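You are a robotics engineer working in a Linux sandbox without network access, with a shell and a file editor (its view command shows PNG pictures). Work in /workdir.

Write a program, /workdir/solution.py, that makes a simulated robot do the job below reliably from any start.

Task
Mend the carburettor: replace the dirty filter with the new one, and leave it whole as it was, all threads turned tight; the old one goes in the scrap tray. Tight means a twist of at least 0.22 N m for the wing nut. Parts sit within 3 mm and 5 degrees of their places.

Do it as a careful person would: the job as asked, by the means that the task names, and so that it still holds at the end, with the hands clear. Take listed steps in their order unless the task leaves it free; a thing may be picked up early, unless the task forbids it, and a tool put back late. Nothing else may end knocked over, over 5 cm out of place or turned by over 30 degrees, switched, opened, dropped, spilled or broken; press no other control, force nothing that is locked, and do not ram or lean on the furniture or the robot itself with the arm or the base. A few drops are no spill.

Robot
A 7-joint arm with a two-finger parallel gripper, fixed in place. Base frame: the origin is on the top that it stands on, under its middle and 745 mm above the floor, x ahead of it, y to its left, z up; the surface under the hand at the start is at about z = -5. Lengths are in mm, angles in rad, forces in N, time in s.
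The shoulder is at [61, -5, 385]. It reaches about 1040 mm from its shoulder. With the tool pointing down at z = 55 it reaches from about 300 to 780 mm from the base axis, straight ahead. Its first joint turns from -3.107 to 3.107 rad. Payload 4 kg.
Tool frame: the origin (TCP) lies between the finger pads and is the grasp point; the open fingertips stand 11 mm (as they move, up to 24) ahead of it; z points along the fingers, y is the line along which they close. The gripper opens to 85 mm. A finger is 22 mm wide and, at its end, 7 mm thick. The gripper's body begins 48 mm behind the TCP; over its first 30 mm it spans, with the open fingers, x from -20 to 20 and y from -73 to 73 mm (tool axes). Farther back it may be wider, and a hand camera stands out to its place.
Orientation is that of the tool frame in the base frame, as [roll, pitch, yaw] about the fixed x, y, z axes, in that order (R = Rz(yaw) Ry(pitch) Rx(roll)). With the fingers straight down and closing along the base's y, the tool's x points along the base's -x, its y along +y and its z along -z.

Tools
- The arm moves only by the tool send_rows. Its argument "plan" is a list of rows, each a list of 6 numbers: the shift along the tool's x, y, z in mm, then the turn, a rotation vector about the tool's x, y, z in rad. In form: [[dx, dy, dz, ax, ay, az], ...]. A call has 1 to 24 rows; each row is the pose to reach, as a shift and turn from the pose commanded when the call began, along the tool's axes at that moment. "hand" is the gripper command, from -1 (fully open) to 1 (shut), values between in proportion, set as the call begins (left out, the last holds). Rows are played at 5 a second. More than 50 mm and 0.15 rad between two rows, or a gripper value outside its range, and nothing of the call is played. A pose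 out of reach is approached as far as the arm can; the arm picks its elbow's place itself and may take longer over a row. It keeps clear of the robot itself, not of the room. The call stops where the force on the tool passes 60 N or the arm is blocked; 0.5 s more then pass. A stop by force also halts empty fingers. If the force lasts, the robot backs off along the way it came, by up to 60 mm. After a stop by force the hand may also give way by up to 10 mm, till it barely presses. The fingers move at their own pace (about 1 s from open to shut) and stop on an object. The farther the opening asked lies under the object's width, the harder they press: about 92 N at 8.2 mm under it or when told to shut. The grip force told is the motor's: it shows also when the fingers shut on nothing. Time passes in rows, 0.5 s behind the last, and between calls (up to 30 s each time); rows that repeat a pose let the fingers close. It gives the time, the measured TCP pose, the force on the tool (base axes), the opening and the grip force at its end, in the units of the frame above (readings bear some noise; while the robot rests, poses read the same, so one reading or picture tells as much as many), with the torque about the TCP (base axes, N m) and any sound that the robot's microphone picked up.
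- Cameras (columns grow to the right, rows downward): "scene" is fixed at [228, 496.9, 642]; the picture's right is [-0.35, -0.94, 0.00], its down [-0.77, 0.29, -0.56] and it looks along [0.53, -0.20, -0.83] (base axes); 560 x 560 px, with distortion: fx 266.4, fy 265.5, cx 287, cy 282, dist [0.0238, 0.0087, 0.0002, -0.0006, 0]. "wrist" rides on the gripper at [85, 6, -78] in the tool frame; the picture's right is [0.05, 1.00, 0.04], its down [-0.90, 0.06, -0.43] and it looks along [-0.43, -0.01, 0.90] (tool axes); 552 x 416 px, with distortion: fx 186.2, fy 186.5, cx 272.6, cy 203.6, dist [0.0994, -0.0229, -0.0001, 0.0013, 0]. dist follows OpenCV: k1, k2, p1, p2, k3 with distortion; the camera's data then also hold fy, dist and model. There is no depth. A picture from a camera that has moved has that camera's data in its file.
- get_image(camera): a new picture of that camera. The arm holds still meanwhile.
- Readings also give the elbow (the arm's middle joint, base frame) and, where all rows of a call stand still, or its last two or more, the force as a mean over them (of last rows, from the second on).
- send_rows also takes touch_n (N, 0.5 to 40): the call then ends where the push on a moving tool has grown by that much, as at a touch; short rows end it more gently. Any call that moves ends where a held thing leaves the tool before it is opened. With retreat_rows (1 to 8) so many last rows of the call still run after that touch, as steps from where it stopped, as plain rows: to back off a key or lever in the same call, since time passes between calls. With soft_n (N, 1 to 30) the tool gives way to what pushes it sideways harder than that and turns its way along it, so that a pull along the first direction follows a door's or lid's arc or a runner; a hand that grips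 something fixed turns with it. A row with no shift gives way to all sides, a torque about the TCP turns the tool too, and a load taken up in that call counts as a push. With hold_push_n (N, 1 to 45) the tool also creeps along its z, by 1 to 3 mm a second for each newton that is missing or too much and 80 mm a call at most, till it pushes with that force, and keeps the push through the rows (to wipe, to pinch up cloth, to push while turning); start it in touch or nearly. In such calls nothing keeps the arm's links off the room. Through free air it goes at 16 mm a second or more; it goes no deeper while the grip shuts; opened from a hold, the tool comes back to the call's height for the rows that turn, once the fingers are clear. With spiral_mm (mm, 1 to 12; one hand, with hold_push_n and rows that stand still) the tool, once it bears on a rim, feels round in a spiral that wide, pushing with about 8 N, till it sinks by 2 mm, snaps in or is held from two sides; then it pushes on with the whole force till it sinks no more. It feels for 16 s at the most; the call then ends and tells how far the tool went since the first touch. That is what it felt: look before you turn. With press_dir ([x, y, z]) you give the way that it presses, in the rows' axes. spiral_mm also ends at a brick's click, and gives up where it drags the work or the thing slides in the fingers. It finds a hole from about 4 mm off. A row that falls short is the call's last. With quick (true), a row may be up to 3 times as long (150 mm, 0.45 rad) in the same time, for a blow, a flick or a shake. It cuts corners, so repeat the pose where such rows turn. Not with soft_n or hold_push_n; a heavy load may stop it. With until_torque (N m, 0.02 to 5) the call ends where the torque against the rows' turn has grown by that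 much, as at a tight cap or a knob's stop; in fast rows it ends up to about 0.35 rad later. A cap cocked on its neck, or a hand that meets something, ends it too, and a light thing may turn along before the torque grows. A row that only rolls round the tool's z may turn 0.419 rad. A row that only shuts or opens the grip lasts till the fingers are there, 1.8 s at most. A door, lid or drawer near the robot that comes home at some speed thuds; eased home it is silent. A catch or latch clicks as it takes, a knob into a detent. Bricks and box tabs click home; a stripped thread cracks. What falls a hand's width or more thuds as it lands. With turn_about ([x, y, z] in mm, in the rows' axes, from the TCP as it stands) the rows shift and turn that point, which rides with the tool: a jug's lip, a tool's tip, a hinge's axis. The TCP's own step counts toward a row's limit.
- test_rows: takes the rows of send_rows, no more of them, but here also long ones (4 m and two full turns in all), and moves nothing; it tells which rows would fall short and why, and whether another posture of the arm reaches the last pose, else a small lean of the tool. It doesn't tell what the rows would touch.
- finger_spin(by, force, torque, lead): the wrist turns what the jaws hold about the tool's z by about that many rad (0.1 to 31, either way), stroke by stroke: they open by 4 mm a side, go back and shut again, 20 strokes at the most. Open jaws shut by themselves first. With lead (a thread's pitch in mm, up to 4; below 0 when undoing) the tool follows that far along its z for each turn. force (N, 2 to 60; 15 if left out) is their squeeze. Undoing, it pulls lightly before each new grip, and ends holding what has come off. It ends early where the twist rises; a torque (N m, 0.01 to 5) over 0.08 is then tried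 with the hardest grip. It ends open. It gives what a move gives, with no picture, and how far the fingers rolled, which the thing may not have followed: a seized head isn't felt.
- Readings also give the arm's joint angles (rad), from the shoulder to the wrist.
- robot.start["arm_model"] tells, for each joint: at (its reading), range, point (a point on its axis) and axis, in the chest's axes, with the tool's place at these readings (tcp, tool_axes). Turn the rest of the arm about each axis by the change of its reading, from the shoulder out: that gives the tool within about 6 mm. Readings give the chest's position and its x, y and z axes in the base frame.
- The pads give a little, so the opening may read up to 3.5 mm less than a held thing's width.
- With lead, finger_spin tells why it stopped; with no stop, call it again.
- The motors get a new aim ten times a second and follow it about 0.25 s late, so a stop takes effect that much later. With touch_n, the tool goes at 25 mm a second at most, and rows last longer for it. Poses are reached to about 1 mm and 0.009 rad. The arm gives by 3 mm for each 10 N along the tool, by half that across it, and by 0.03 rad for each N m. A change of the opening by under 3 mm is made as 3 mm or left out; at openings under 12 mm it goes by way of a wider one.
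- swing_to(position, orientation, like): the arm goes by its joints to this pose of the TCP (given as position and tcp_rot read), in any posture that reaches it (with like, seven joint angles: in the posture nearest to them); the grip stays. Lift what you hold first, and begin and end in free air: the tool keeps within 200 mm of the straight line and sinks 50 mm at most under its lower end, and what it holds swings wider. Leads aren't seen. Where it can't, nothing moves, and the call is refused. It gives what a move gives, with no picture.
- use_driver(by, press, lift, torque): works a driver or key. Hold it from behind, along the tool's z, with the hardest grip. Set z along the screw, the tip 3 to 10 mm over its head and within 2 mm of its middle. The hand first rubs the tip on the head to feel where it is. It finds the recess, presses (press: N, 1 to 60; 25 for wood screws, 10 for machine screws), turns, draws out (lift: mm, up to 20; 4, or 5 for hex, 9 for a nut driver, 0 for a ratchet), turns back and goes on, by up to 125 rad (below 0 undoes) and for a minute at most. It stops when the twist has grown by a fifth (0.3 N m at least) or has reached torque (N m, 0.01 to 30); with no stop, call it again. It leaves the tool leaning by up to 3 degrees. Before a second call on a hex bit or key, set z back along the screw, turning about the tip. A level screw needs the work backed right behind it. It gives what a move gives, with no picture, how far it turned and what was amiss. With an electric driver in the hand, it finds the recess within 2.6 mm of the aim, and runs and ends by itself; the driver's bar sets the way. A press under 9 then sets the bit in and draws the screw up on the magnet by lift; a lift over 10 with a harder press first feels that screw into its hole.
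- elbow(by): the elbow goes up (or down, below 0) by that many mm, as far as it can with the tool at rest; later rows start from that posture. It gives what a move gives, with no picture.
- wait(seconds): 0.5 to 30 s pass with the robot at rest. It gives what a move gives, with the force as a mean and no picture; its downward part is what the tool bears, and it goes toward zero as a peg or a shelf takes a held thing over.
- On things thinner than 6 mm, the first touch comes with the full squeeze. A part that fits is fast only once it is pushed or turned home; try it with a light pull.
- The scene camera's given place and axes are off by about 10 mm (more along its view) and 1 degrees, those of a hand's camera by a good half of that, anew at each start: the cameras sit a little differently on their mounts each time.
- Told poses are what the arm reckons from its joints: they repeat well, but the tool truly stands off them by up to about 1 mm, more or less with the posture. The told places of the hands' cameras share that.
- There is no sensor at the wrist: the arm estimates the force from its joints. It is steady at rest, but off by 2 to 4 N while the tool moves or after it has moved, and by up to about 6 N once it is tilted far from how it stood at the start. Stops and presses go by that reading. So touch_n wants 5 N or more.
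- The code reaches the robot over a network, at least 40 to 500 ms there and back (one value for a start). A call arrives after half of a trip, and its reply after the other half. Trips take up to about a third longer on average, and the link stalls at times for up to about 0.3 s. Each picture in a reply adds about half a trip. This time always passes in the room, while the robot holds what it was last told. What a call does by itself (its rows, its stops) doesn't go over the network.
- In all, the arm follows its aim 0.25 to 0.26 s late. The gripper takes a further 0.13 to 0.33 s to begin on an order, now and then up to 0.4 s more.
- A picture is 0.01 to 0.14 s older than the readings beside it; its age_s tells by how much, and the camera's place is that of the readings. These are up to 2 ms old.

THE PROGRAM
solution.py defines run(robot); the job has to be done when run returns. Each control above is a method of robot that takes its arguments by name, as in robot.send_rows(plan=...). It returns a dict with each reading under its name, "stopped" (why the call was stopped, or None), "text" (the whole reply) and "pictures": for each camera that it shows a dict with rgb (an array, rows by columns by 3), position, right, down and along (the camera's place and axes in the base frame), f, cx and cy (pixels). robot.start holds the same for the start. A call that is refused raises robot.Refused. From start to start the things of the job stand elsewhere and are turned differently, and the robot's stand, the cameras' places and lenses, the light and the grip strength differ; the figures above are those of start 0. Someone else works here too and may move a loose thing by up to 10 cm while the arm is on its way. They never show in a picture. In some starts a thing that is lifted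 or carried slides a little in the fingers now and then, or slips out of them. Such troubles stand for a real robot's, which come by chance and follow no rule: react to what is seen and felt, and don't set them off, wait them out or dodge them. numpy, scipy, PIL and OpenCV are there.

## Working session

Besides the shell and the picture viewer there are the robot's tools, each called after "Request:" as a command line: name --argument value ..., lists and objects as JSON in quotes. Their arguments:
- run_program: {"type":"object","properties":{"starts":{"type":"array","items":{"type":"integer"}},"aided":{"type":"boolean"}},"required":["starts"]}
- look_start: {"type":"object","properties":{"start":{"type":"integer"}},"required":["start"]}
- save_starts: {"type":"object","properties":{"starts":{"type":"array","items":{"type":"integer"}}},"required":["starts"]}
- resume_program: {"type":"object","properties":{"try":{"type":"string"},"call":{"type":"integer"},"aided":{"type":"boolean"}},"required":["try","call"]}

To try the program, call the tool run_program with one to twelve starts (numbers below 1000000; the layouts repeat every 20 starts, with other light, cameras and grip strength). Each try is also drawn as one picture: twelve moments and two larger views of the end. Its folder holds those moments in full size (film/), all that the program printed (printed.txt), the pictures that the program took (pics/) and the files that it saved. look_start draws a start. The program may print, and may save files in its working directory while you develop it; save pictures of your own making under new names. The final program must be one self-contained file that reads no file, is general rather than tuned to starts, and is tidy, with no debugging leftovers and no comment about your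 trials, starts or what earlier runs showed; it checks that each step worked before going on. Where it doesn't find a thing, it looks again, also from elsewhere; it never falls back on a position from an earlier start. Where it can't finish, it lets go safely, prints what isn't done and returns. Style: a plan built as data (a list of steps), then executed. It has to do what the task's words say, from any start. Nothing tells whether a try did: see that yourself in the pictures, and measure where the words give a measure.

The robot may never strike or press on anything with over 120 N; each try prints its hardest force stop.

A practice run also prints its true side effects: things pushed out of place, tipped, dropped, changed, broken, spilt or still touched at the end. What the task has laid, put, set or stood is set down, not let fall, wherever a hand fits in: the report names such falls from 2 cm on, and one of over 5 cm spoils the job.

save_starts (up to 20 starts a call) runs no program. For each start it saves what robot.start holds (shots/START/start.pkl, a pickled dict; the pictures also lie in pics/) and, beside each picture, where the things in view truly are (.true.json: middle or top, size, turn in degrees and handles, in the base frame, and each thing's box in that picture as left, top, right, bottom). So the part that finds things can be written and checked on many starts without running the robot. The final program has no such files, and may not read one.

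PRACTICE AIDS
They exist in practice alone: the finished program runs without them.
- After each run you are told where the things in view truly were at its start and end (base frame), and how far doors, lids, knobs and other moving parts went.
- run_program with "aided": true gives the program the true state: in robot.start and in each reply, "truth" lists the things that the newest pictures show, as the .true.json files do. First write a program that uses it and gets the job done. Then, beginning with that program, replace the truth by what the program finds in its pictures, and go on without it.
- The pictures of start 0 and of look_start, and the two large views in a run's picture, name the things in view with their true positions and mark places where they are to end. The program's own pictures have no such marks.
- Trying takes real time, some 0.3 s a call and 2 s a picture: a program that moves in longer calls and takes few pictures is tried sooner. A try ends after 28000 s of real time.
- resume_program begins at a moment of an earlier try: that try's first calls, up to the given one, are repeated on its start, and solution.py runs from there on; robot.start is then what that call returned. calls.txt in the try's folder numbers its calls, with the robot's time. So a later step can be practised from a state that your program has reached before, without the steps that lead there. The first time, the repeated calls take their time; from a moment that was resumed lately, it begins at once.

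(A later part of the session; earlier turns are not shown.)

```bash
cd /workdir && cat src/i_job.py
```

```text
# ---------------------------------------------------------------------------------- the job

FOOT_HALF, FOOT_HEIGHT, BODY_HALF = (66.0, 47.0), 10.0, (50.0, 40.0)
PLATE_DEPTH, PLATE_LIP, PLATE_THICKNESS = 47.5, 6.0, 8.0
STUD_RISE, STUD_RADIUS = 9.0, 3.0
THREAD_PITCH, THREAD_LENGTH = 1.0, 7.0
NUT_SWING_OPENING, NEARLY_UPRIGHT = 44.0, 0.42
TIGHT_TWIST = 1.0
HIGH_VIEW, CRUISE_CEILING = 400.0, 340.0


def apart(one, other):
    """How far two poses of a part are apart: level distance, height and angle."""
    return (length((one.p - other.p)[:2]), abs(one.p[2] - other.p[2]),
            max(abs(wrap(one.yaw - other.yaw, PI)), length(one.rot[:, 2] - other.rot[:, 2])))


def agree(one, other, distance, height, angle):
    return all(np.less(apart(one, other), (distance, height, angle)))


class Job:
    def __init__(self, robot):
        self.arm = Arm(robot)
        self.scene = self.seat = self.lid = self.tray = self.dirty = self.new = None
        self.nuts = []
        self.load = self.grip = self.held = None
        self.troubles = 0

    # ------------------------------------------------------------------------------ moving

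    def rise_for(self, goal, margin=16.0):
        """Go up as far as the way to a pose asks for; gives the height to arrive at."""
        arm = self.arm
        points = hand_points(arm.opening)
        if self.load:
            points = np.r_[points, self.held.out(self.load.foot())]
        rooms = {}
        for z in np.arange(goal.p[2], max(goal.p[2], CRUISE_CEILING) + 1, 10):
            way = arm.path(arm.aim.raised_to(max(z, arm.aim.p[2])), goal.raised_to(z), 12.0)
            rooms[z] = self.scene.clearance(np.vstack([p.out(points) for p in way]), self.load)
            if rooms[z] > margin:
                break
        z = max(rooms, key=lambda level: rooms[level] - 0.05 * level)
        if z > arm.aim.p[2] + 1:
            arm.move(arm.aim.raised_to(z), 20.0)
        return z

    def travel(self, goal, descend=True, margin=16.0):
        """Go up as far as needed, across, and gently down to a pose."""
        if not self.load:
            self.arm.unwind()
        z = self.rise_for(goal, margin)
        self.arm.move(goal.raised_to(z), 20.0 if self.load else 35.0, exact=True)
        if descend and z > goal.p[2]:
            self.arm.move(goal, 5.0, touch_n=12.0)

    def look_at(self, point, height, aside=0.0):
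        self.travel(self.scene.vantage(point, height, aside, self.arm.eye))
        if self.arm.asked < WIDE_OPEN:
            self.arm.set_opening(WIDE_OPEN)
        return self.arm.look()

    def tour(self):
        """Places along the bench to look down on."""
        return [self.scene.bench.frame.out([x, y, 0])
                for x, y in ((-250, 0), (0, 60), (250, 0), (250, -220), (0, -220), (-250, -220))]

    # ------------------------------------------------------------------------------ handling

    def close_up(self, part):
        """A picture from above a part, or from beside the carburettor if it lies under that.

        After each trouble it is taken from a little elsewhere.
        """
        aside = 2.7 * self.scene.way_out(part, part.pose.p + oval(0, 10, 8)[0])
        aside += toward(2.4 * self.troubles) * min(12 * self.troubles, 30)
        return self.look_at(part.pose.p, part.view_height, aside)

    def sightings(self, part):
        """Pictures from above likely places of a part, each with a guess of its pose."""
        last, tried = part.pose, []
        views = (self.look_at(point, height) for point, height in
                 [(at_height(last.p, self.scene.bench.z), HIGH_VIEW - 100)]
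                 + [(point, HIGH_VIEW - 50) for point in self.tour()])
        spotted = (list(part.spot(view, self.scene)) for view in views)
        for guesses in chain([part.haunts(self.scene)], spotted):
            for guess in guesses:
                if not any(agree(guess, other, 6.0, 6.0, 0.15) for other in tried):
                    tried.append(guess)
                    part.pose = guess
                    with suppress(Trouble):
                        yield self.close_up(part), guess
                    part.pose = last

    def locate(self, part):
        """Find a part where it was last, or else around there, or else anywhere on the bench."""
        yaw = part.pose.yaw
        for view, guess in self.sightings(part):
            pose = part.measure(view, guess)
            if pose:
                reverse = abs(wrap(pose.yaw - yaw)) > PI / 2 and pose.tilt < PI / 4
                part.pose = pose.turned(pose.rot[:, 2] * PI * reverse)
                return
        raise Trouble(f"the {part.name} is nowhere to be seen")

    def choose(self, part, options, exact):
        """The grip and the place for a part that was just located.

        If no grip will do both here and there, the part is first shifted to a handier place.
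        """
        grip, goal = self.scene.handling(part, part.usable_grips(exact), options)
        if grip is None:
            self.make_handy(part, [grip for grip in part.usable_grips(exact)
                                   if self.scene.best_place(part, grip, options)[1]])
            grip, goal = self.scene.handling(part, part.usable_grips(exact), options)
        if grip is None:
            raise Trouble(f"the hand has no room or reach for the {part.name}")
        return grip, goal

    def make_handy(self, part, wanted):
        """Shift a part to where one of the wanted grips will do, if need be feeling for room."""
        places = self.scene.free_places(part, part.stance(), wanted) if wanted else []
        for daring in (0.0, 30.0, 60.0, 90.0):
            grip, goal = self.scene.handling(part, part.grips(), places, daring)
            if grip:
                self.transfer(part, grip, goal)
                return

    def pick_up(self, part, grip):
        """Grip a part that was just located, and lift it."""
        arm, scene = self.arm, self.scene
        if part.pose.rot[2, 2] > np.cos(0.03):
            part.pose = flat(part.pose.p, part.pose.yaw, part.pose.scale)
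        tool = part.pose.carry(grip.tool)
        hand = tool.out(hand_points(grip.open_to))
        aside = scene.way_out(part, hand)
        upward = UP - tool.rot[:, 1] * tool.rot[2, 1]
        arm.set_opening(grip.open_to)
        self.travel(tool.shifted(aside + upward * (20 if aside.any() else 45)))
        self.expect_in_place(part)
        if arm.glide(tool, 2.5, touch_n=8.0) and length(arm.tool.p - tool.p) > 2.5:
            arm.glide(tool.shifted(aside + upward * 20), 5.0)
            raise Trouble(f"the fingers meet something at the {part.name}")
        self.expect_in_place(part)
        arm.set_opening(grip.shut_to)
        if not arm.gripping or abs(arm.opening - grip.width) > (13 if grip.rough else 5):
            arm.set_opening(grip.open_to)
            arm.glide(tool.shifted(aside + upward * 20), 5.0)
            raise Trouble(f"the fingers miss the {part.name}")
        centred = part.pose.seen_from(tool)
        self.load, self.grip = part, grip
        self.held = centred.shifted((part.pose.seen_from(arm.tool).p - centred.p) * [1, 0, 1])
        aside = scene.way_out(part, np.r_[hand, part.pose.out(part.foot())])
        if aside.any():
            arm.move(tool.shifted(UP * 4))
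            arm.move(tool.shifted(UP * 4 + aside), 4.0, touch_n=15.0)
        if arm.feel(tool.p[2] + part.hover + 6, 30.0):
            raise Trouble(f"the {part.name} doesn't come up")
        self.sense_load()

    def expect_in_place(self, part):
        seen = part.track(self.arm.look, part.pose, False)
        if seen is None or not agree(seen, part.pose, 3.5, 5.0, 0.07):
            raise Trouble(f"the {part.name} is no longer where it was")

    def sense_load(self):
        """See how the load sits in the fingers now."""
        arm, part = self.arm, self.load
        seen = part.track(arm.look, arm.tool.carry(self.held), True) if arm.gripping else None
        if seen is None:
            raise Trouble(f"the {part.name} isn't seen in the fingers")
        before, part.pose, self.held = self.held, seen, seen.seen_from(arm.tool)
        if not agree(before, self.held, 12.0, 10.0, 0.15):
            raise Trouble(f"the {part.name} has slid far in the fingers")

    def bring_over(self, goal):
        """Hold the load just above its goal."""
        above = goal.shifted(UP * self.load.hover)
        self.rise_for(tool_for(above, self.held))
        self.sense_load()
        self.travel(tool_for(above, self.held), descend=False)
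        self.sense_load()
        self.arm.move(tool_for(above, self.held).raised_to(self.arm.aim.p[2]), 10.0)
        for _ in range(4):
            self.arm.move(tool_for(above, self.held), 5.0, exact=True, touch_n=10.0)
            self.sense_load()
            if agree(self.load.pose, above, 1.0, 3.0, 0.02):
                break

    def lower(self, goal, snug):
        """Lower the load till it bears, which must be at its goal's height.

        On the rim of a snug seat, it feels around for the way in.
        """
        arm, z = self.arm, tool_for(goal, self.held).p[2]
        slack = 2.5 if snug else 11.0
        arm.feel(z - 8)
        if arm.tool.p[2] > z + 2.5:
            arm.feel(z - 8, 10.0)
        if snug and arm.tool.p[2] > z + slack:
            arm.play([arm.aim] * 2, hold_push_n=12.0, spiral_mm=4.0)
        if arm.tool.p[2] > z + slack + 1:
            raise Trouble(f"the {self.load.name} bears on something too soon")

    def release(self):
        arm, part = self.arm, self.load
        part.pose = arm.tool.carry(self.held)
        arm.set_opening(self.grip.open_to)
        self.load = None
        arm.move(arm.aim.shifted(UP * 45), 10.0)

    def put_down(self, goal, snug=False):
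        self.bring_over(goal)
        self.lower(goal, snug)
        self.release()

    def transfer(self, part, grip, goal, snug=False):
        self.pick_up(part, grip)
        self.put_down(goal, snug)
        self.locate(part)

    def parking_place(self, grip):
        """Where on the bare bench to set down the load, held with this grip."""
        part = self.load
        part.pose = self.arm.tool.carry(self.held)
        _, goal = self.scene.best_place(part, grip, self.scene.free_places(part, part.stance()))
        if goal is None:
            raise Trouble(f"there is no room for the {part.name}")
        return goal

    def park_load(self):
        """Set the load down level, however it sits in the fingers."""
        self.put_down(self.parking_place(replace(self.grip, tool=ORIGIN.seen_from(self.held))))

    def park_by_touch(self):
        """Set down a load that can't be seen, and let the bench level it."""
        tool = self.parking_place(self.grip).carry(self.grip.tool)
        self.travel(tool.shifted(UP * 70), margin=70.0)
        for force in (6.0, 18.0):
            self.arm.feel(tool.p[2] - 6, force)
        self.release()

    def park_on_the_spot(self):
        self.arm.feel(self.scene.bench.z + 15, 10.0)
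        self.release()

    def let_go(self):
        """Free the hand without letting anything fall, and raise it."""
        arm = self.arm
        if self.scene and (arm.gripping or not self.load):
            self.scene.mishaps.append(arm.tool)
        for way in (self.park_load, self.park_by_touch, self.park_on_the_spot):
            if self.load and arm.gripping:
                with suppress(Trouble):
                    way()
        if self.load:
            self.load.pose, self.load = arm.tool.carry(self.held), None
        if arm.squeeze > 6:
            arm.set_opening(min(arm.opening + 14, WIDE_OPEN))
        arm.glide(arm.aim.raised_to(max(arm.aim.p[2], 200.0)), 5.0, touch_n=20.0)

    # ------------------------------------------------------------------------------ threads

    def grip_level(self, nut):
        return self.seat.p[2] + nut.run_out + NUT_GRIP_HEIGHT

    def grip_on_stud(self, nut, way):
        """Put the open fingers around a nut on its stud; gives the length of the first stroke."""
        arm = self.arm
        end = azimuth(nut.stud) + way * PI / 2
        stroke = 0.6 + (way * (end - nut.pose.yaw) - 0.6) % PI
        tool = pointing_down(at_height(nut.stud, self.grip_level(nut)), end - way * stroke)
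        arm.set_opening(NUT_SWING_OPENING)
        self.travel(tool.shifted(UP * 35))
        arm.move(tool, 4.0, exact=True, touch_n=10.0)
        return stroke

    def stroke(self, nut, angle, **options):
        """Shut the fingers on the nut's hub and turn it; tells whether its twist ended the turn."""
        run_out = np.clip(nut.run_out + THREAD_PITCH * angle / (2 * PI), 0, THREAD_LENGTH)
        stopped = self.arm.roll(angle, run_out - nut.run_out, 0.0, **options)
        nut.run_out = run_out
        if not self.arm.gripping or abs(self.arm.opening - 2 * NUT_HUB_RADIUS) > 5:
            nut.missed = True
            raise Trouble(f"the fingers miss the {nut.name}")
        if stopped and "torque" not in stopped:
            raise Trouble(stopped)
        return bool(stopped)

    def swing_back(self, nut, angle):
        self.arm.set_opening(NUT_SWING_OPENING)
        stopped = self.arm.roll(angle, self.grip_level(nut) - self.arm.aim.p[2])
        if stopped:
            raise Trouble(stopped)

    def leave_on_stud(self, nut):
        self.load, nut.pose = None, nut.on_thread(self.arm.tool.yaw)
        self.arm.set_opening(NUT_SWING_OPENING)
        self.arm.move(self.arm.aim.shifted(UP * 35), 10.0)

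    def thread_holds(self):
        """Try the gripped nut with a light pull."""
        arm, before = self.arm, self.arm.aim
        level = arm.tool.p[2]
        arm.feel(before.p[2] + 8, 10.0)
        holds = arm.gripping and arm.tool.p[2] < level + 2.5
        if holds:
            arm.glide(before)
        return holds

    def unscrew(self, nut):
        arm = self.arm
        angle = self.grip_on_stud(nut, 1)
        for _ in range(24):
            self.stroke(nut, angle)
            held = nut.on_thread(arm.tool.yaw).seen_from(arm.tool)
            if nut.run_out > 2 * THREAD_PITCH and not self.thread_holds():
                self.load, self.grip, self.held = nut, next(nut.grips()), held
                return
            angle = PI
            self.swing_back(nut, -angle)
        raise Trouble(f"the {nut.name} doesn't come off")

    def stand_up(self, nut):
        """Tip a fallen nut from one way of resting to the next, till it rocks onto its foot."""
        for roll, tipped in ((UPSIDE_DOWN, PROPPED), (PROPPED, LYING), (LYING, NEARLY_UPRIGHT)):
            if nut.roll == roll:
                places = self.scene.free_places(nut, nut_stance(tipped, nut.pose.scale))
                self.transfer(nut, *self.choose(nut, places, True))
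        if nut.roll != UPRIGHT:
            raise Trouble(f"the {nut.name} doesn't stand upright")

    def start_thread(self, nut):
        """Set a nut on its stud and turn it on till the thread holds."""
        arm = self.arm
        nut.run_out = THREAD_LENGTH
        on_tip = nut.on_thread(azimuth(nut.stud) + PI / 2)
        self.pick_up(nut, self.choose(nut, [Places(on_tip)], True)[0])
        if self.held.rot[0, 0] < 0:
            self.held = self.held.turned(UP * PI)
        for goal in (on_tip, on_tip.shifted(toward(2.4 * self.troubles))):
            self.bring_over(goal)
            self.lower(goal, False)
            arm.glide(arm.aim.shifted(-UP * 1.2))
            stopped = arm.roll(-PI - 0.6, -0.6 * THREAD_PITCH, pace=0.14, about=nut.stud)
            if not stopped and self.thread_holds():
                nut.run_out += min(arm.tool.p[2] - self.grip_level(nut), 0)
                self.leave_on_stud(nut)
                return
        raise Trouble(f"the {nut.name} doesn't take the thread")

    def run_down(self, nut):
        """Turn a threaded nut down to the lid and tighten it."""
        arm = self.arm
        angle = self.grip_on_stud(nut, -1)
        end = arm.aim.yaw - angle
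        for _ in range(24):
            if self.stroke(nut, -angle, pace=0.14, until_torque=0.5) and self.tighten():
                self.leave_on_stud(nut)
                return
            remaining = wrap(arm.aim.yaw - end - PI / 2) + PI / 2
            angle = remaining + PI * (remaining < 0.6)
            self.swing_back(nut, angle - remaining)
        raise Trouble(f"the {nut.name} doesn't come tight")

    def tighten(self):
        """Turn on by small steps; tells whether the nut then resists firmly."""
        for _ in range(20):
            self.arm.roll(-0.04)
            if self.arm.twist > TIGHT_TWIST:
                return True
        return False

    # ------------------------------------------------------------------------------ the steps

    def find_carburettor(self):
        arm = self.arm
        heading = float(azimuth(arm.tool.p))
        arm.move(arm.aim.raised_to(max(arm.aim.p[2], FREE_HEIGHT)))
        for swing in (0.0, -0.6, 0.6, -1.2, 1.2):
            place = at_height(SHOULDER, FREE_HEIGHT) + toward(heading + swing) * 540
            arm.move(pointing_down(place, heading + swing, 0.2))
            arm.unwind()
            score, self.seat = spot_lid(arm.look(), LID_HEIGHT)
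            if score > 0.5:
                return
        raise Trouble("the carburettor is nowhere to be seen")

    def sight_lid(self, stations):
        """Marks of the lid from camera places (x, y, z in its axes, and a turn of the hand)."""
        marks = []
        for *place, swing in stations:
            camera = pointing_down(self.seat.out(place), azimuth(self.seat.p) + swing)
            self.arm.move(replace(camera, p=camera.out(-self.arm.eye)))
            view = self.arm.look()
            score, pose = match_stripes(view, self.seat, 40, np.arange(-2, 3) * 0.02,
                                        np.arange(0.82, 1.19, 0.03))
            if score > 0.45:
                marks.append(fit_lid(view, pose, freedom(10, 10, 0.02, 0.1))[1])
        if len(marks) < len(stations) - 1:
            raise Trouble("the lid's stripes aren't seen clearly")
        return marks

    def calibrate(self, marks, height_free):
        """Fit the lid's pose and the camera's mount to the marks from several pictures."""
        self.seat, self.arm.mount = adjust(self.seat, marks, freedom(20, height_free, 0, 0.1, 0.04),
                                           np.array([6, 6, 8, 0.012, 0.012, 0.012]))

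    def measure_carburettor(self):
        """Find the lid's exact seat, and with it how the camera truly sits on the hand."""
        arm = self.arm
        if self.seat.rot[:, 1] @ toward(azimuth(self.seat.p)) < 0:
            self.seat = self.seat.turned(UP * PI)
        marks = self.sight_lid([(50, 10, 220, -1.4), (-50, 10, 220, 1.4), (0, 50, 190, 0.0)])
        self.calibrate(marks, 10.0)

        over_knob = KNOB_HEIGHT * self.seat.scale + tip_reach(14.0)
        arm.set_opening(14.0)
        arm.move(pointing_down(self.seat.p + UP * (over_knob + 30), self.seat.yaw + PI / 2), 20.0)
        touches = []
        while len(touches) < 2 or abs(touches[-1] - touches[-2]) > 1.5:
            if len(touches) > 4 or not arm.feel(self.seat.p[2] + over_knob - 25):
                raise Trouble("the lid's knob isn't felt")
            touches.append(arm.tool.p[2])
            arm.glide(arm.aim.shifted(UP * 6))
        self.seat = self.seat.raised_to(np.mean(touches[-2:]) - over_knob)
        self.calibrate(marks, 0.0)
        arm.move(arm.aim.shifted(UP * 20))
        arm.set_opening(WIDE_OPEN)

        marks += self.sight_lid([(70, 45, 140, -0.5), (45, -20, 145, -2.0), (0, -10, 150, 0.0),
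                                 (-70, 45, 140, 0.5), (-45, -20, 145, 2.0)])
        self.calibrate(marks, 0.0)
        misses = np.concatenate([m.misses(self.seat, arm.mount) for m in marks])
        if np.median(np.abs(misses)) > 0.8:
            raise Trouble("the pictures of the lid don't agree")

    def filter_seat(self):
        return replace(self.seat, p=self.seat.out([0, 0, RING_HEIGHT - PLATE_DEPTH]))

    def survey_bench(self):
        """Find the tray, the new filter and the bare bench."""
        seat = self.seat
        self.lid, self.dirty = Lid(seat), Filter("dirty filter", self.filter_seat(), False)
        bench = Bench(flat(seat.out([0, 0, -LID_HEIGHT]), seat.yaw))
        base = replace(seat, p=bench.frame.p)
        plate = Thing("plate", replace(seat, p=seat.out(-UP * PLATE_DEPTH)), (LID_SPINE, 0),
                      LID_RADIUS, PLATE_LIP, PLATE_THICKNESS)
        fixed = [Thing("foot", base, FOOT_HALF, 0.0, FOOT_HEIGHT),
                 Thing("body", base, BODY_HALF, 0.0, LID_HEIGHT - PLATE_DEPTH)]
        fixed += [Thing("stud", replace(seat, p=seat.out([x, 0, 0])), (0, 0), STUD_RADIUS,
                        STUD_RISE, PLATE_DEPTH) for x in (-STUD_OFFSET, STUD_OFFSET)]
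        self.scene = Scene(bench, plate, [*fixed, self.lid, self.dirty])
        views = [self.look_at(point, HIGH_VIEW) for point in self.tour()]
        bench.learn_colour(views)

        self.tray = Thing("scrap tray", seat, (0, 0), 0.0, 0.0, TRAY_HEIGHT, TRAY_WALL, TRAY_FLOOR)
        self.note_tray(views)
        self.new = Filter("new filter", seat.raised_to(bench.z + RING_HEIGHT * seat.scale), True)
        found = [fit_ring(view, pose, freedom(10, 2, 0, 0.1))
                 for view in views for pose in self.new.spot(view, self.scene)]
        if not found:
            raise Trouble("the new filter is nowhere to be seen")
        self.new.pose = best_of(found)[1]
        self.scene.things += [self.tray, self.new]
        bench.chart(views, self.scene.things)

    def note_tray(self, views):
        """Take the tray's outline from the picture that shows it most nearly from above."""
        found = [(length((tray[0].p - view.camera.p)[:2]), *tray)
                 for view in views for tray in spot_trays(view, self.scene.bench)]
        if not found:
            raise Trouble("the scrap tray isn't seen")
        _, self.tray.pose, self.tray.half = min(found, key=lambda f: f[0])

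    def find_nuts(self):
        nuts = []
        for name, x in (("left wing nut", -STUD_OFFSET), ("right wing nut", STUD_OFFSET)):
            place = self.seat.out([x, 0, NUT_HUB_HEIGHT])
            guess = Nut(name, replace(self.seat, p=place), self.lid)
            pose = guess.measure(self.close_up(guess), guess.pose)
            if pose is None or not guess.at_stud(pose):
                raise Trouble(f"the {name} isn't seen")
            nuts.append(Nut(name, pose, self.lid))
        self.nuts = nuts
        self.scene.things += nuts
        left, right = (nut.stud for nut in nuts)
        self.seat = flat(at_height((left + right) / 2, self.seat.p[2]),
                         np.arctan2(*(right - left)[1::-1]), self.seat.scale)

    def lay_aside(self, part):
        """Bring a part that was just located to the bench, if it is loose on the carburettor."""
        if part.pose.p[2] > self.scene.plate.pose.p[2]:
            places = self.scene.free_places(part, part.stance())
            self.transfer(part, *self.choose(part, places, False))
        if part.pose.p[2] > self.scene.plate.pose.p[2]:
            raise Trouble(f"the {part.name} doesn't lie on the bench")

    def take_off_nut(self, index):
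        nut = self.nuts[index]
        self.locate(nut)
        if nut.at_stud(nut.pose):
            self.unscrew(nut)
            self.park_load()
            self.locate(nut)
        self.lay_aside(nut)

    def take_off_lid(self):
        self.locate(self.lid)
        self.lay_aside(self.lid)

    def in_tray(self, part):
        feet = part.pose.out(part.foot())
        return (self.tray.outside(feet).max() < 0
                and feet[:, 2].max() < self.scene.bench.z + TRAY_FLOOR + 10)

    def look_at_tray(self):
        try:
            self.note_tray([self.look_at(self.tray.pose.p, 300.0)])
        except Trouble:
            self.note_tray([self.look_at(point, HIGH_VIEW) for point in self.tour()])

    def tray_places(self, part):
        floor = self.scene.bench.z + TRAY_FLOOR + part.below * part.pose.scale
        middle = flat(at_height(self.tray.pose.p, floor), self.tray.pose.yaw, part.pose.scale)
        shifts = grid(16, 16, 4).reshape(-1, 3) @ middle.rot.T
        margins = -self.tray.outside(middle.out(part.foot()) + shifts[:, None]).max(axis=1)
        merits = 10 * np.sqrt(np.maximum(margins - TRAY_WALL, 0))
        return [Places(middle.turned(UP * angle), shifts, merits) for angle in (0, PI)]

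    def scrap_dirty_filter(self):
        self.look_at_tray()
        self.locate(self.dirty)
        if not self.in_tray(self.dirty):
            self.transfer(self.dirty, *self.choose(self.dirty, self.tray_places(self.dirty), False))
            self.look_at_tray()
        if not self.in_tray(self.dirty):
            raise Trouble("the dirty filter doesn't lie in the tray")

    def seat_part(self, part, seats):
        """Bring a part to its seat, unless it is there, and see that it sits right."""
        self.locate(part)
        if not agree(part.pose, seats[0], 2.0, 2.0, 0.025):
            self.transfer(part, *self.choose(part, [Places(s) for s in seats], True), snug=True)
        if not agree(part.pose, seats[0], 2.0, 2.0, 0.025):
            raise Trouble(f"the {part.name} doesn't sit in its place")
        part.pose = seats[0]

    def fit_new_filter(self):
        self.seat_part(self.new, [self.filter_seat(), self.filter_seat().turned(UP * PI)])

    def put_on_lid(self):
        self.seat_part(self.lid, [self.seat])

    def screw_on_nut(self, index):
        nut = self.nuts[index]
        self.locate(nut)
        if nut.roll != UPRIGHT:
            self.lay_aside(nut)
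            self.stand_up(nut)
        if not nut.at_stud(nut.pose):
            self.start_thread(nut)
            self.locate(nut)
        if not nut.at_stud(nut.pose):
            raise Trouble(f"the {nut.name} isn't on its stud")
        self.run_down(nut)
        if nut.run_out > THREAD_LENGTH / 2:
            self.unscrew(nut)
            raise Trouble(f"the {nut.name} jams before it is down on the lid")

    def stand_clear(self):
        self.look_at(self.seat.p, 280.0)


PLAN = [
    ("find the carburettor", Job.find_carburettor),
    ("measure the carburettor", Job.measure_carburettor),
    ("survey the bench", Job.survey_bench),
    ("find the wing nuts", Job.find_nuts),
    ("take off the left wing nut", Job.take_off_nut, 0),
    ("take off the right wing nut", Job.take_off_nut, 1),
    ("take off the lid", Job.take_off_lid),
    ("put the dirty filter in the scrap tray", Job.scrap_dirty_filter),
    ("fit the new filter", Job.fit_new_filter),
    ("put the lid back", Job.put_on_lid),
    ("screw the left wing nut tight", Job.screw_on_nut, 0),
    ("screw the right wing nut tight", Job.screw_on_nut, 1),
    ("see that the dirty filter is still in the tray", Job.scrap_dirty_filter),
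    ("stand clear", Job.stand_clear),
]
ATTEMPTS = 12


def attempt(job, name, step, *arguments):
    """Do a step, freeing the hand and beginning it anew after a trouble; tells if it is done.

    A refused call and a fit that breaks down on a picture count as troubles too.
    """
    troubles = (Trouble, job.arm.robot.Refused, ValueError, IndexError, cv2.error)
    for count in range(ATTEMPTS):
        job.troubles = count
        try:
            step(job, *arguments)
            return True
        except troubles as trouble:
            print(f"{name}: {trouble}")
            with suppress(*troubles):
                job.let_go()
    return False


def run(robot):
    job = Job(robot)
    for index, entry in enumerate(PLAN):
        if not attempt(job, *entry):
            print("Not done: " + "; ".join(name for name, *_ in PLAN[index:]) + ".")
            return
    print("The filter is replaced and both wing nuts are tight.")
```

```bash
cd /workdir && cat src/a_geometry.py src/b_fit.py src/e_ring.py
```

```text
"""Replace the carburettor's dirty air filter with the new one.

Lengths are in mm, angles in rad and places in the base frame. The job is the list PLAN at the
end of the file; each step is a method of Job that checks its own result.
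"""
from contextlib import suppress
from copy import copy
from dataclasses import dataclass, field, replace
from functools import partial
from itertools import chain, product

import cv2
import numpy as np
from scipy import ndimage
from scipy.optimize import least_squares
from scipy.spatial.transform import Rotation

PI = np.pi
UP = np.array([0.0, 0.0, 1.0])


class Trouble(Exception):
    """A step can't be finished."""


# ---------------------------------------------------------------------------------- geometry

def wrap(angle, period=2 * PI):
    return (angle + period / 2) % period - period / 2


def either_way(step, count):
    """Multiples of a step on both sides of zero, the smallest first."""
    return sorted(np.arange(-count, count + 1) * step, key=abs)


def turn(vector):
    return Rotation.from_rotvec(vector).as_matrix()


def turn_vector(rot):
    return Rotation.from_matrix(rot).as_rotvec()


def yawed(angle):
    return turn(UP * angle)


def toward(angle):
    return np.array([np.cos(angle), np.sin(angle), 0.0])


def at_height(point, z):
    return np.array([point[0], point[1], z], float)


def length(vector):
    return np.linalg.norm(vector, axis=-1)


@dataclass(frozen=True)
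class Pose:
    """A place with axes; a part's pose also holds its size relative to its drawing."""
    p: np.ndarray
    rot: np.ndarray = field(default_factory=lambda: np.eye(3))
    scale: float = 1.0

    @property
    def yaw(self):
        flip = 1.0 if self.rot[2, 2] >= 0 else -1.0
        return np.arctan2(self.rot[1, 0] - flip * self.rot[0, 1],
                          self.rot[0, 0] + flip * self.rot[1, 1])

    @property
    def tilt(self):
        return np.arccos(min(1.0, abs(self.rot[2, 2])))

    def out(self, points):
        return self.p + self.scale * np.asarray(points, float) @ self.rot.T

    def into(self, points):
        return (np.asarray(points, float) - self.p) @ self.rot / self.scale

    def carry(self, inner):
        return Pose(self.p + self.rot @ inner.p, self.rot @ inner.rot, inner.scale)

    def seen_from(self, frame):
        return Pose(frame.rot.T @ (self.p - frame.p), frame.rot.T @ self.rot, self.scale)

    def shifted(self, by):
        return replace(self, p=self.p + by)

    def raised_to(self, z):
        return replace(self, p=at_height(self.p, z))

    def turned(self, vector, about=None):
        about = self.p if about is None else about
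        rot = turn(vector)
        return Pose(about + rot @ (self.p - about), rot @ self.rot, self.scale)


ORIGIN = Pose(np.zeros(3))


def flat(point, yaw, scale=1.0):
    return Pose(np.array(point, float), yawed(yaw), scale)


def pointing_down(point, yaw, lean=0.0):
    """The tool with its camera on the side of yaw, leant about its closing line."""
    return Pose(np.array(point, float), yawed(yaw) @ np.diag([1.0, -1, -1]) @ turn([0, lean, 0]))


def tool_for(goal, held):
    """The tool's pose that brings a part, held as given, to its goal."""
    rot = goal.rot @ held.rot.T
    return Pose(goal.p - rot @ held.p, rot)


def grid(half_x, half_y, step):
    """Points of the plane z = 0 around the origin, by rows of y."""
    xs, ys = (np.arange(-round(h / step), round(h / step) + 1) * step for h in (half_x, half_y))
    x, y = np.meshgrid(xs, ys)
    return np.stack([x, y, np.zeros(x.shape)], axis=-1)


def spine_distance(points, half_spine):
    """Distance from the middle line of an oval with straight sides."""
    return np.hypot(np.maximum(np.abs(points[..., 0]) - half_spine, 0), points[..., 1])


def oval(half_spine, radius, count):
    """Evenly spread points of such an oval, and the outward normals there."""
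    arc, side = PI * radius, 2 * half_spine
    along = (np.arange(count) * 2 * (arc + side) / count + arc / 2) % (2 * (arc + side))
    sign = np.where(along < arc + side, 1.0, -1.0)[:, None]
    along %= arc + side
    angle = np.minimum(along, arc) / radius - PI / 2
    normals = np.stack([np.cos(angle), np.sin(angle), 0 * angle], axis=-1)
    spine = np.outer(half_spine - np.maximum(along - arc, 0), [1, 0, 0])
    return sign * (spine + radius * normals), sign * normals


# ---------------------------------------------------------------------------------- pictures

class View:
    """A wrist picture; mount is the camera's shift and turn off its told place, in tool axes."""

    def __init__(self, picture, tool, opening, mount):
        self.rgb = np.asarray(picture["rgb"], np.float32)
        self.tool, self.opening = tool, opening
        self.lens = np.array([[picture["f"], 0, picture["cx"]],
                              [0, picture.get("fy", picture["f"]), picture["cy"]], [0, 0, 1]])
        self.dist = np.array(picture.get("dist", np.zeros(5)), float)
        axes = np.column_stack([picture[key] for key in ("right", "down", "along")])
        self.told = Pose(np.array(picture["position"], float), turn(turn_vector(axes)))
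        self.camera = self.mounted(mount)

    def mounted(self, mount):
        return self.told.shifted(self.tool.rot @ mount[:3]).turned(self.tool.rot @ mount[3:])

    def pixels(self, points):
        local = self.camera.into(points)
        depth = np.maximum(local[..., 2], 1e-3)
        x, y = local[..., 0] / depth, local[..., 1] / depth
        r2 = np.minimum(x * x + y * y, 3.0)
        k1, k2, p1, p2, k3 = self.dist
        gain = 1 + r2 * (k1 + r2 * (k2 + r2 * k3))
        u = x * gain + 2 * p1 * x * y + p2 * (r2 + 2 * x * x)
        v = y * gain + p1 * (r2 + 2 * y * y) + 2 * p2 * x * y
        found = np.stack([u, v], axis=-1) * np.diag(self.lens)[:2] + self.lens[:2, 2]
        return np.where((r2 < 3.0)[..., None], found, -1000.0)

    def sample(self, points, image=None):
        """The picture's values where these points appear."""
        image = self.rgb if image is None else image
        where = self.pixels(points).astype(np.float32)
        table = where.reshape(-1, where.shape[-2], 2)
        values = cv2.remap(image, table, None, cv2.INTER_LINEAR, borderMode=cv2.BORDER_REPLICATE)
        return values.reshape(where.shape[:-1] + image.shape[2:])

    def shows(self, points):
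        """Whether these points lie in the picture and not behind the hand."""
        where = self.pixels(points)
        size = np.array(self.rgb.shape[1::-1])
        visible = ((where > 1) & (where < size - 2)).all(axis=-1)
        eye = self.tool.into(self.camera.p)
        rays = self.tool.into(points) - eye
        for plane in (-13.0, 0.0, 13.0, 22.0):
            share = (plane - eye[0]) / np.minimum(rays[..., 0], -1e-6)
            side = np.abs(eye[1] + share * rays[..., 1]) - self.opening / 2
            behind = tip_reach(self.opening) - eye[2] - share * rays[..., 2]
            pad = (behind > -2.5) & (side > -2) & (side < 10 + 0.5 * behind) & (plane < 20)
            link = (behind > 28) & (side > -2 - 0.9 * np.maximum(behind - 36, 0)) & (side < behind)
            visible &= ~((pad | link) & (share < 1))
        return visible

    def onto_level(self, points, z):
        """Where the lines of sight through these points meet the level z."""
        rays = np.asarray(points, float) - self.camera.p
        return self.camera.p + rays * (z - self.camera.p[2]) / rays[..., 2:]


def tip_reach(opening):
    """How far the fingertips stand ahead of the TCP at this opening."""
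    return np.sqrt(57.15 ** 2 - (opening / 2 - 6) ** 2) - 32.9


def blur(image, sigma):
    return cv2.GaussianBlur(np.asarray(image, np.float32), (0, 0), sigma)


@dataclass
class Marks:
    """Short pieces of a part's lines (point and direction), and the rays they were seen along."""
    view: View
    points: np.ndarray
    tangents: np.ndarray
    rays: np.ndarray
    sought: int

    @classmethod
    def seen(cls, view, pose, points, normals, offsets, in_sight, clear):
        points, normals, offsets = (a[in_sight & clear] for a in (points, normals, offsets))
        rays = view.camera.into(pose.out(points + normals * offsets[:, None]))
        return cls(view, points, np.cross(UP, normals), rays / length(rays)[:, None],
                   in_sight.sum())

    def misses(self, pose, mount=None):
        """By how many pixels each ray misses its line."""
        camera = self.view.camera if mount is None else self.view.mounted(mount)
        across = np.cross(pose.out(self.points) - camera.p, self.tangents @ pose.rot.T)
        return self.view.lens[0, 0] * np.sum(across @ camera.rot * self.rays, 1) / length(across)


def freedom(xy=0.0, z=0.0, tilt=0.0, yaw=0.0, scale=0.0):
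    """How far a fit may be expected to move a pose."""
    return np.array([xy, xy, z, tilt, tilt, yaw, scale], float)


def adjust(pose, marks, free, mount_free=None, frame=None):
    """Fit a pose to the marks, and with mount_free also the camera's mount.

    The pose's freedom holds along and about the frame's axes, or else about its own origin.
    """
    spread = np.r_[free, np.zeros(6) if mount_free is None else mount_free]
    loose, frame = spread > 0, frame or Pose(pose.p)

    def unpack(values):
        change = np.zeros(13)
        change[loose] = values * spread[loose]
        moved = pose.turned(frame.rot @ change[3:6], frame.p).shifted(frame.rot @ change[:3])
        return (replace(moved, scale=pose.scale * np.exp(change[6])),
                None if mount_free is None else change[7:])

    def residuals(values):
        guess = unpack(values)
        misses = np.concatenate([m.misses(*guess) for m in marks])
        return np.r_[np.sign(misses) * np.sqrt(np.log1p((misses / 0.6) ** 2)), values]

    return unpack(least_squares(residuals, np.zeros(loose.sum()), max_nfev=30).x)


def profiles(view, pose, points, normals, offsets, image=None):
    """The picture along short lines across a part's edges, and which of them are in sight."""
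    lines = pose.out(points[:, None] + normals[:, None] * offsets[:, None])
    return view.sample(lines, image), view.shows(lines[:, [0, len(offsets) // 2, -1]]).all(axis=1)


def peak_places(curves, offsets):
    """The place and height of each curve's highest point, finer than the sampling."""
    rows = np.arange(len(curves))
    best = np.argmax(curves[:, 1:-1], axis=1) + 1
    left, top, right = (curves[rows, best + k] for k in (-1, 0, 1))
    nudge = np.clip((right - left) / np.maximum(2 * (2 * top - left - right), 1e-6), -1, 1)
    return offsets[best] + nudge * (offsets[1] - offsets[0]), top


def peaks(score, spacing, count):
    """Row and column of the highest local maxima."""
    tops = np.argwhere(score == ndimage.maximum_filter(score, spacing))
    return [tuple(t) for t in tops[np.argsort(-score[tuple(tops.T)])[:count]]]


def edge_field(image, floor):
    """The direction of an image's edges as two channels, fading out where they are weak."""
    dy, dx = np.gradient(np.atleast_3d(blur(image, 0.8)), axis=(0, 1))
    doubled = np.dstack([(dx * dx - dy * dy).sum(axis=-1), (2 * dx * dy).sum(axis=-1)])
    return (doubled / (length(doubled) + floor ** 2)[..., None]).astype(np.float32)


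def match_outline(view, plane, shape, size, step, reach, turns):
    """The best matches of a shape on a plane, as (score, pose).

    The shape tells how deep points lie within it; size is its radius.
    """
    points = plane.out(grid(reach + size, reach + size, step))
    edges = edge_field(view.sample(points), 8.0) * view.shows(points)[..., None]
    scores = []
    for angle in turns:
        inside = np.clip(shape(grid(size, size, step) @ yawed(angle)) / step + 0.5, 0, 1)
        outline = edge_field(inside, 0.3)
        scores.append(cv2.matchTemplate(edges, outline, cv2.TM_CCORR) / length(outline).sum())
    best, angles = np.max(scores, axis=0), turns[np.argmax(scores, axis=0)]
    middle = (len(best) - 1) / 2
    return [(best[row, column],
             replace(plane.turned(UP * angles[row, column]),
                     p=plane.out([(column - middle) * step, (row - middle) * step, 0])))
            for row, column in peaks(best, 5, 6)]


def best_of(scored):
    return max(scored, key=lambda entry: entry[0])


# ---------------------------------------------------------------------------------- filters
# A filter's origin is the middle of its top face, with x along its length.

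RING_SPINE, RING_OUTER, RING_INNER, RING_HEIGHT = 38.5, 51.5, 31.5, 41.0
RING_MIDDLE = (RING_OUTER + RING_INNER) / 2


def ring_shape(points):
    return RING_OUTER - RING_MIDDLE - np.abs(spine_distance(points, RING_SPINE) - RING_MIDDLE)


def ring_marks(view, pose, reach):
    """Measure the edges of a filter's top face close to where the pose puts them."""
    outer, outward = oval(RING_SPINE, RING_OUTER, 60)
    inner, inward = oval(RING_SPINE, RING_INNER, 40)
    points, normals = np.r_[outer, inner], np.r_[outward, -inward]
    offsets = np.arange(-9.0, reach + 1.1, 0.5)
    colours, in_sight = profiles(view, pose, points, normals, offsets)
    slopes = length(ndimage.gaussian_filter1d(np.log(colours + 15), 1.0, axis=1, order=1,
                                              mode="nearest"))
    edges = (slopes == ndimage.maximum_filter1d(slopes, 3)) & (np.abs(offsets) <= reach)
    nearest = np.argmax(edges * slopes / (slopes + 0.04) * np.exp(-(offsets / reach) ** 2 / 2), 1)
    around = np.abs(offsets - offsets[nearest, None]) < 1
    shifts, steepness = peak_places(slopes * around, offsets)
    roughness = np.max(slopes * (offsets < shifts[:, None] - 3.5), axis=1)
    return Marks.seen(view, pose, points, normals, shifts, in_sight,
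                      steepness > np.maximum(roughness, 0.03))


def fit_ring(view, pose, free, frame=None):
    """Refine a filter's pose; gives the share of its outline that agrees, and the pose."""
    for reach in (7, 5, 3, 4):
        marks = ring_marks(view, pose, reach)
        pose, _ = adjust(pose, [marks], free, frame=frame)
    eye = pose.into(view.camera.p)
    agreeing = np.sum(np.abs(marks.misses(pose)) < 1.3 * view.lens[0, 0] / length(eye))
    return agreeing / max(marks.sought, 40) * (eye[2] > 0.3 * length(eye)), pose
```

```bash
cd /workdir && cat dev/data.py dev/hook.py dev/build.sh dev/x3.py dev/ed.py dev/pics.py dev/s.sh; cat /tmp/v2.py; ls; ls runs 2>/dev/null | tail -40
```

```text
import sys,glob,pickle,numpy as np,types,os
sys.path.insert(0,'/workdir/dev')
from mont import mont
np.set_printoptions(precision=2,suppress=True,linewidth=200)
S=types.ModuleType('S'); sys.modules['S']=S
for f in sorted(glob.glob('/workdir/src/*.py')): exec(compile(open(f).read(),f,'exec'),S.__dict__)
globals().update({k:v for k,v in S.__dict__.items() if not k.startswith('__')})
def load(run):
    out=[]
    with open(f'{run}/log.pkl','rb') as f:
        while True:
            try: e=pickle.load(f)
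            except EOFError: break
            out+= e if isinstance(e,list) else [e]
    vs=[]
    for e in out:
        tag,o,st=e[:3]
        if 'wrist' not in o['pictures']: continue
        v=View(o['pictures']['wrist'],Pose(np.array(st['position'],float),Rotation.from_euler('xyz',st['tcp_rot']).as_matrix()),st['width'],e[3] if len(e)>3 else np.zeros(6))
        v.tag=tag; v.truth=o.get('truth',[]); v.st=st; vs.append(v)
    return vs
def tr(vs,name):
    if not isinstance(vs,list): vs=[vs]
    best=[]
    for v in vs:
        t=[t for t in v.truth if t['name']==name and 'centre' in t]
        if len(t)>len(best): best=t
    return best
def u8(x): return np.clip(x,0,255).astype(np.uint8)
SURV=sorted(glob.glob('/workdir/runs/01[01]_start*'),key=lambda s:int(s.split('start')[-1]))
def true_lid(vs):
    t=tr(vs,'air cleaner lid')[0]; s=t['size'][0]/190
    return flat([t['centre'][0],t['centre'][1],(t['centre'][2]+sum(t['foot_top_z']))/3-3.3*s],np.radians(t['yaw']),s)

CAL=pickle.load(open('/workdir/dev/cal.pkl','rb')) if os.path.exists('/workdir/dev/cal.pkl') else {}
def cal(r):
    vs=load(r); L,m=CAL[r]
    for v in vs: v.camera=v.mounted(m)
    if (L.p[:2]-[60,0])@L.rot[:2,1]<0: L=L.turned(UP*PI)
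    return vs,L,L.p[2]-LID_HEIGHT*L.scale
def job_at(run,k=-1):
    fs=sorted(glob.glob(f'/workdir/runs/{run}/job_*.pkl'),key=lambda s:int(s.split('_')[-1][:-4]))
    return pickle.load(open(fs[k],'rb'))
def draw(im,v,pts,col,z=1):
    for u in v.pixels(pts).reshape(-1,2): cv2.circle(im,tuple(int(round((c+.5)*z-.5)) for c in u),1,col,-1)
def chart_image(j,vs):
    B=j.scene.bench; P=B.points
    acc=np.zeros(P.shape); W=np.zeros(P.shape[:2])+1e-30
    for v in [v for v in vs if 'survey_bench' in v.tag]:
        w=v.shows(P)*np.exp(-length((P-v.camera.p)[...,:2])/15); acc+=v.sample(P)*w[...,None]; W+=w
    im=cv2.resize(u8(acc/W[...,None]),None,fx=2,fy=2)
    for m,c in ((B.room[0]>0,(0,255,0)),(B.space[7]==0,(255,255,0)),(B.space[16]==0,(255,0,255))):
        cv2.drawContours(im,cv2.findContours(cv2.resize(m.astype(np.uint8),None,fx=2,fy=2),cv2.RETR_LIST,1)[0],-1,c,1)
    for t in j.scene.things:
        m=t.outside(P)<0
        cv2.drawContours(im,cv2.findContours(cv2.resize(m.astype(np.uint8),None,fx=2,fy=2),cv2.RETR_LIST,1)[0],-1,(0,0,255),1)
    return im[::-1].copy()


# ---- dev logging
import builtins, pickle, traceback, sys
np.set_printoptions(precision=1, suppress=True, linewidth=220)
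def T(*a):
    with open('trace.txt','a') as f: builtins.print(*a,file=f)
def print(*a):
    builtins.print(*[str(x)[:90] for x in a]); T('!!',*a)
def P(p): return 'None' if p is None else '%s y%.1f t%.1f'%(p.p,np.degrees(p.yaw),np.degrees(p.tilt))
class Spy:
    def __init__(s,r): s.r=r; s.start=r.start; s.Refused=r.Refused; s.last=r.start; s.n=0; s.k=0; s.truth=[]; s.arm=None
    def __getattr__(s,name):
        def call(**kw):
            o=getattr(s.r,name)(**kw); s.n+=1
            fr=[f.name for f in traceback.extract_stack() if f.name not in ('call','play','follow','glide','w','<listcomp>')]
            tag='/'.join(fr[-3:])
            if name=='get_image':
                s.truth=o.get('truth',[])
                st={k:v for k,v in s.last.items() if k not in('pictures','truth')}
                with open('log.pkl','ab') as f: pickle.dump((tag,o,st,s.arm.mount.copy()),f)
                T('   c%d PIC %d'%(s.n,s.k),tag); s.k+=1
            else:
                s.last=o
                extra=[l[:70] for l in o['text'].split('\n') if not l.startswith(('chest','elbow','time','position','tcp_rot','ft_force','moment','width','grip_force','joint','mean force','stops so'))]
                p=Pose(np.array(o['position']),Rotation.from_euler('xyz',o['tcp_rot']).as_matrix())
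                T('   c%d'%s.n,tag,'t',o['time'],P(p),'F',o['ft_force'],'Mz',o['moment'][2],'w',o['width'],'g',o['grip_force'],'q7 %.2f el %d'%(o['joint angles'][6],o['elbow'][2]),*extra)
            return o
        return call
SPY=None
def _truth(part,p):
    nm={'lid':'air cleaner lid'}.get(part.name,'wing nut' if 'nut' in part.name else part.name)
    c=[t for t in SPY.truth if t['name']==nm and 'centre' in t]
    if not c: return ''
    t=min(c,key=lambda t:length(np.array(t['centre'])-p.p)); return 'TRUE %s y%s t%s z%s'%(t['centre'],t['yaw'],t['tilt'],t['foot_top_z'])
def _wrapm(cls,name):
    f=cls.__dict__[name]
    def w(self,view,guess,*a,**k):
        if cls is Nut and name=="track": view()
        r=f(self,view,guess,*a,**k); T(' *',name,self.name,P(r),'d',None if r is None else r.p-guess.p,_truth(self,r or guess)); return r
    setattr(cls,name,w)
for c in (Lid,Filter,Nut):
    for n in ('measure','track'):
        if n in c.__dict__: _wrapm(c,n)
def _wrapf(name):
    f=globals()[name]
    def w(*a,**k):
        r=f(*a,**k); T('     ',name,'%.2f'%r[0]); return r
    globals()[name]=w
for n in ('find_bore','fit_ring'): _wrapf(n)
_mn=match_nuts
def match_nuts(*a):
    r=_mn(*a); T('      match_nuts',{0:'False',3:'True',4:'Prop',6:'Inv'}[round(2*a[3])],a[4],'%.2f'%r[0][0],P(r[0][1])); return r
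_pu=Job.pick_up
def w(self,part,grip):
    T(' * pick_up',part.name,'rough',grip.rough,'cost %.1f'%grip.cost,'tool',P(part.pose.carry(grip.tool))); return _pu(self,part,grip)
Job.pick_up=w
_lower=Job.lower
def w(self,goal,*a,**k):
    T(' * lower',self.load.name,'goal',P(goal),'tool z %.1f'%tool_for(goal,self.held).p[2]); return _lower(self,goal,*a,**k)
Job.lower=w
_attempt=attempt
def attempt(job,name,*a):
    SPY.arm=job.arm; T('=====',name,'call',SPY.n)
    try:
        r=job.arm.robot; job.arm.robot=None
        import types; m=types.ModuleType('S'); m.__dict__.update(globals()); sys.modules['S']=m
        for v in list(globals().values()):
            if isinstance(v,type) and v.__module__==Job.__module__ and v is not Job: v.__module__='S'
        Job.__module__='S'
        with open('job_%d.pkl'%SPY.n,'wb') as f: pickle.dump(job,f)
    except Exception as e: T('pickle',e)
    job.arm.robot=r
    ok=_attempt(job,name,*a)
    if 'measure' in name or 'find the wing' in name: T(' * seat',P(job.seat),'s %.3f'%job.seat.scale,job.arm.mount[:3],job.arm.mount[3:]*1000)
    return ok
_run=run
def run(robot):
    global SPY
    SPY=Spy(robot)
    try: _run(SPY)
    except Exception: T(traceback.format_exc()); raise
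#!/bin/bash
cd /workdir
if [ "$1" = final ]; then cat src/*.py > solution.py; else cat src/*.py dev/hook.py "$@" > solution.py; fi
python3 -c "import solution"; rm -rf __pycache__
DROP={'left':None,'job':None,'rng':None}
_follow=Arm.follow
def follow(self,poses,opening=None,**o):
    job=DROP['job']
    if DROP['left'] is not None and job.load is not None:
        n=DROP['left']
        if n<len(poses):
            DROP['left']=None
            if n: _follow(self,poses[:n],opening,**o)
            T('!! RELEASE',job.load.name,P(self.tool)); a=self.asked
            self.set_opening(job.grip.open_to); self.play([self.aim]*2)
            return 'released'
        DROP['left']-=len(poses)
    return _follow(self,poses,opening,**o)
Arm.follow=follow
@guarded
def run(robot):
    global SPY
    SPY=Spy(robot); job=Job(SPY); DROP['job']=job
    rng=np.random.default_rng(int(robot.start['pictures']['wrist']['rgb'].sum())%100000)
    for e in PLAN[:6]:
        if not attempt(job,*e): return
    for e in PLAN[6:10]:
        DROP['left']=int(rng.integers(12,48)); n=SPY.n
        ok=attempt(job,*e); print(ok,SPY.n-n)
        if not ok: return
ATTEMPTS=5
def sub(f,a,b):
    f='/workdir/src/'+f; s=open(f).read(); assert s.count(a)==1,(f,a,s.count(a)); open(f,'w').write(s.replace(a,b))
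def between(f,a,b,new):
    f='/workdir/src/'+f; s=open(f).read(); i=s.index(a); j=s.index(b,i+1) if b else len(s); open(f,'w').write(s[:i]+new+s[j:])
import sys; sys.path.insert(0,'/workdir/dev')
from data import *
ims=[]
for a in sys.argv[1:]:
    if '_' in a: vs=load('/workdir/runs/'+a)
    else:
        im=u8(vs[int(a)].rgb).copy(); cv2.putText(im,a,(5,20),0,0.7,(0,255,0),2); ims.append(im)
mont(ims,'/tmp/m.png',3)
#!/bin/bash
# s.sh run : summary of events
awk '/PIC/{p=$3} /^   c[0-9]+ /{c=$1} /^ \* (measure|pick_up|lower)|^!!|^=====|leant|heard/{print c,"p" p,$0}' /workdir/runs/$1/trace.txt | sed -E 's/ q7 [-0-9.]+ el [0-9]+//; s/; the commanded.*//; s/  +/ /g; s/\.0([],])/\1/g; s/ d \[[^]]*\]| d None//; s/ wing nut//; s/\* //' | cut -c1-150
import sys; sys.path.insert(0,'/workdir/dev')
from data import *
for r in sorted(glob.glob('/workdir/runs/02[456]_*')+glob.glob('/workdir/runs/01[78]_*')):
    vs=load(r)
    try: j=job_at(r.split('/')[-1]); b=j.scene.bench
    except Exception as e: continue
    row=[]
    for name in ('dirty filter','new filter'):
        st=[]
        for v in vs:
            t=tr(v,name)
            if not t or t[0]['tilt']>3 or t[0]['centre'][2]>50 or v.camera.p[2]<270: continue
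            t=t[0]; pose=flat(np.array(t['centre'])+UP*20,np.radians(t['yaw']),j.seat.scale)
            pts=pose.out(oval(RING_SPINE,RING_MIDDLE,60)[0])
            if length((pose.p-v.camera.p)[:2])>130 or not v.shows(pts).all(): continue
            c=v.sample(pts); w,p=b.compare(c); st.append([np.median(w),np.median(c[:,0])/b.colour[0],np.mean((w>1.2)&(c[:,0]>b.colour[0]*1.05))])
        row.append('%s %s'%(np.min(st,0),np.max(st,0)) if st else '-')
    print(r[-11:],*row,sep=' | ')
dev
pics
runs
shots
solution.py
src
start0
022_start1
022_start12
022_start17
022_start19
022_start4
022_start6
023_start11
023_start14
023_start16
023_start2
023_start5
023_start8
024_start20
024_start21
024_start22
024_start23
024_start24
024_start25
024_start26
024_start27
024_start28
024_start29
025_start30
025_start31
025_start32
025_start33
025_start34
025_start35
025_start36
025_start37
025_start38
025_start39
026_start41
026_start43
026_start45
026_start47
026_start52
026_start54
026_start56
026_start58
```

```bash
cd /workdir && python3 dev/pics.py 026_start41 42 026_start56 43 026_start58 42 026_start45 43 026_start47 42 43; for s in 41 45 47 56 58; do echo == $s; grep -E '^!!' runs/026_start$s/trace.txt | cut -c1-120; done
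```

```text
== 41
!! RELEASE lid [ 674.6 -441.6  154.9] y-19.9 t8.1
!! take off the lid: released
!! True 30
!! RELEASE dirty filter [570.2 -62.3 174.1] y-22.3 t0.8
!! put the dirty filter in the scrap tray: released
!! put the dirty filter in the scrap tray: the scrap tray isn't seen
!! put the dirty filter in the scrap tray: the scrap tray isn't seen
!! put the dirty filter in the scrap tray: the scrap tray isn't seen
!! put the dirty filter in the scrap tray: the scrap tray isn't seen
!! False 93
== 45
!! RELEASE lid [ 575.  -454.7  180.4] y-39.0 t17.4
!! take off the lid: released
!! True 26
!! RELEASE dirty filter [619.8 -23.  178. ] y80.2 t0.2
!! put the dirty filter in the scrap tray: released
!! True 58
!! RELEASE new filter [ 593.3 -362.4  189.2] y21.3 t0.4
!! fit the new filter: released
!! True 61
!! RELEASE lid [ 503.8 -550.3  181.2] y-40.5 t8.6
!! put the lid back: released
!! True 57
== 47
!! RELEASE lid [ 700.4 -138.4  101.8] y5.0 t1.2
!! take off the lid: released
!! True 29
!! RELEASE dirty filter [599.7  56.9 102.4] y91.3 t0.1
!! put the dirty filter in the scrap tray: released
!! put the dirty filter in the scrap tray: the dirty filter is nowhere to be seen
!! put the dirty filter in the scrap tray: the dirty filter is nowhere to be seen
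!! put the dirty filter in the scrap tray: the dirty filter is nowhere to be seen
!! put the dirty filter in the scrap tray: out of reach
!! False 209
== 56
!! RELEASE lid [725.6 349.7 141.5] y45.8 t7.4
!! take off the lid: released
!! True 30
!! RELEASE dirty filter [404.9 545.7 124.6] y140.0 t0.7
!! put the dirty filter in the scrap tray: released
!! put the dirty filter in the scrap tray: the scrap tray isn't seen
!! put the dirty filter in the scrap tray: the scrap tray isn't seen
!! put the dirty filter in the scrap tray: the scrap tray isn't seen
!! put the dirty filter in the scrap tray: the scrap tray isn't seen
!! False 101
== 58
!! RELEASE lid [ 524.7 -296.5  174.9] y0.5 t0.3
!! take off the lid: released
!! True 26
!! RELEASE dirty filter [519.8 103.2 182. ] y-108.1 t0.4
!! put the dirty filter in the scrap tray: released
!! put the dirty filter in the scrap tray: the scrap tray isn't seen
!! put the dirty filter in the scrap tray: the scrap tray isn't seen
!! put the dirty filter in the scrap tray: the scrap tray isn't seen
!! put the dirty filter in the scrap tray: the scrap tray isn't seen
!! False 109
```

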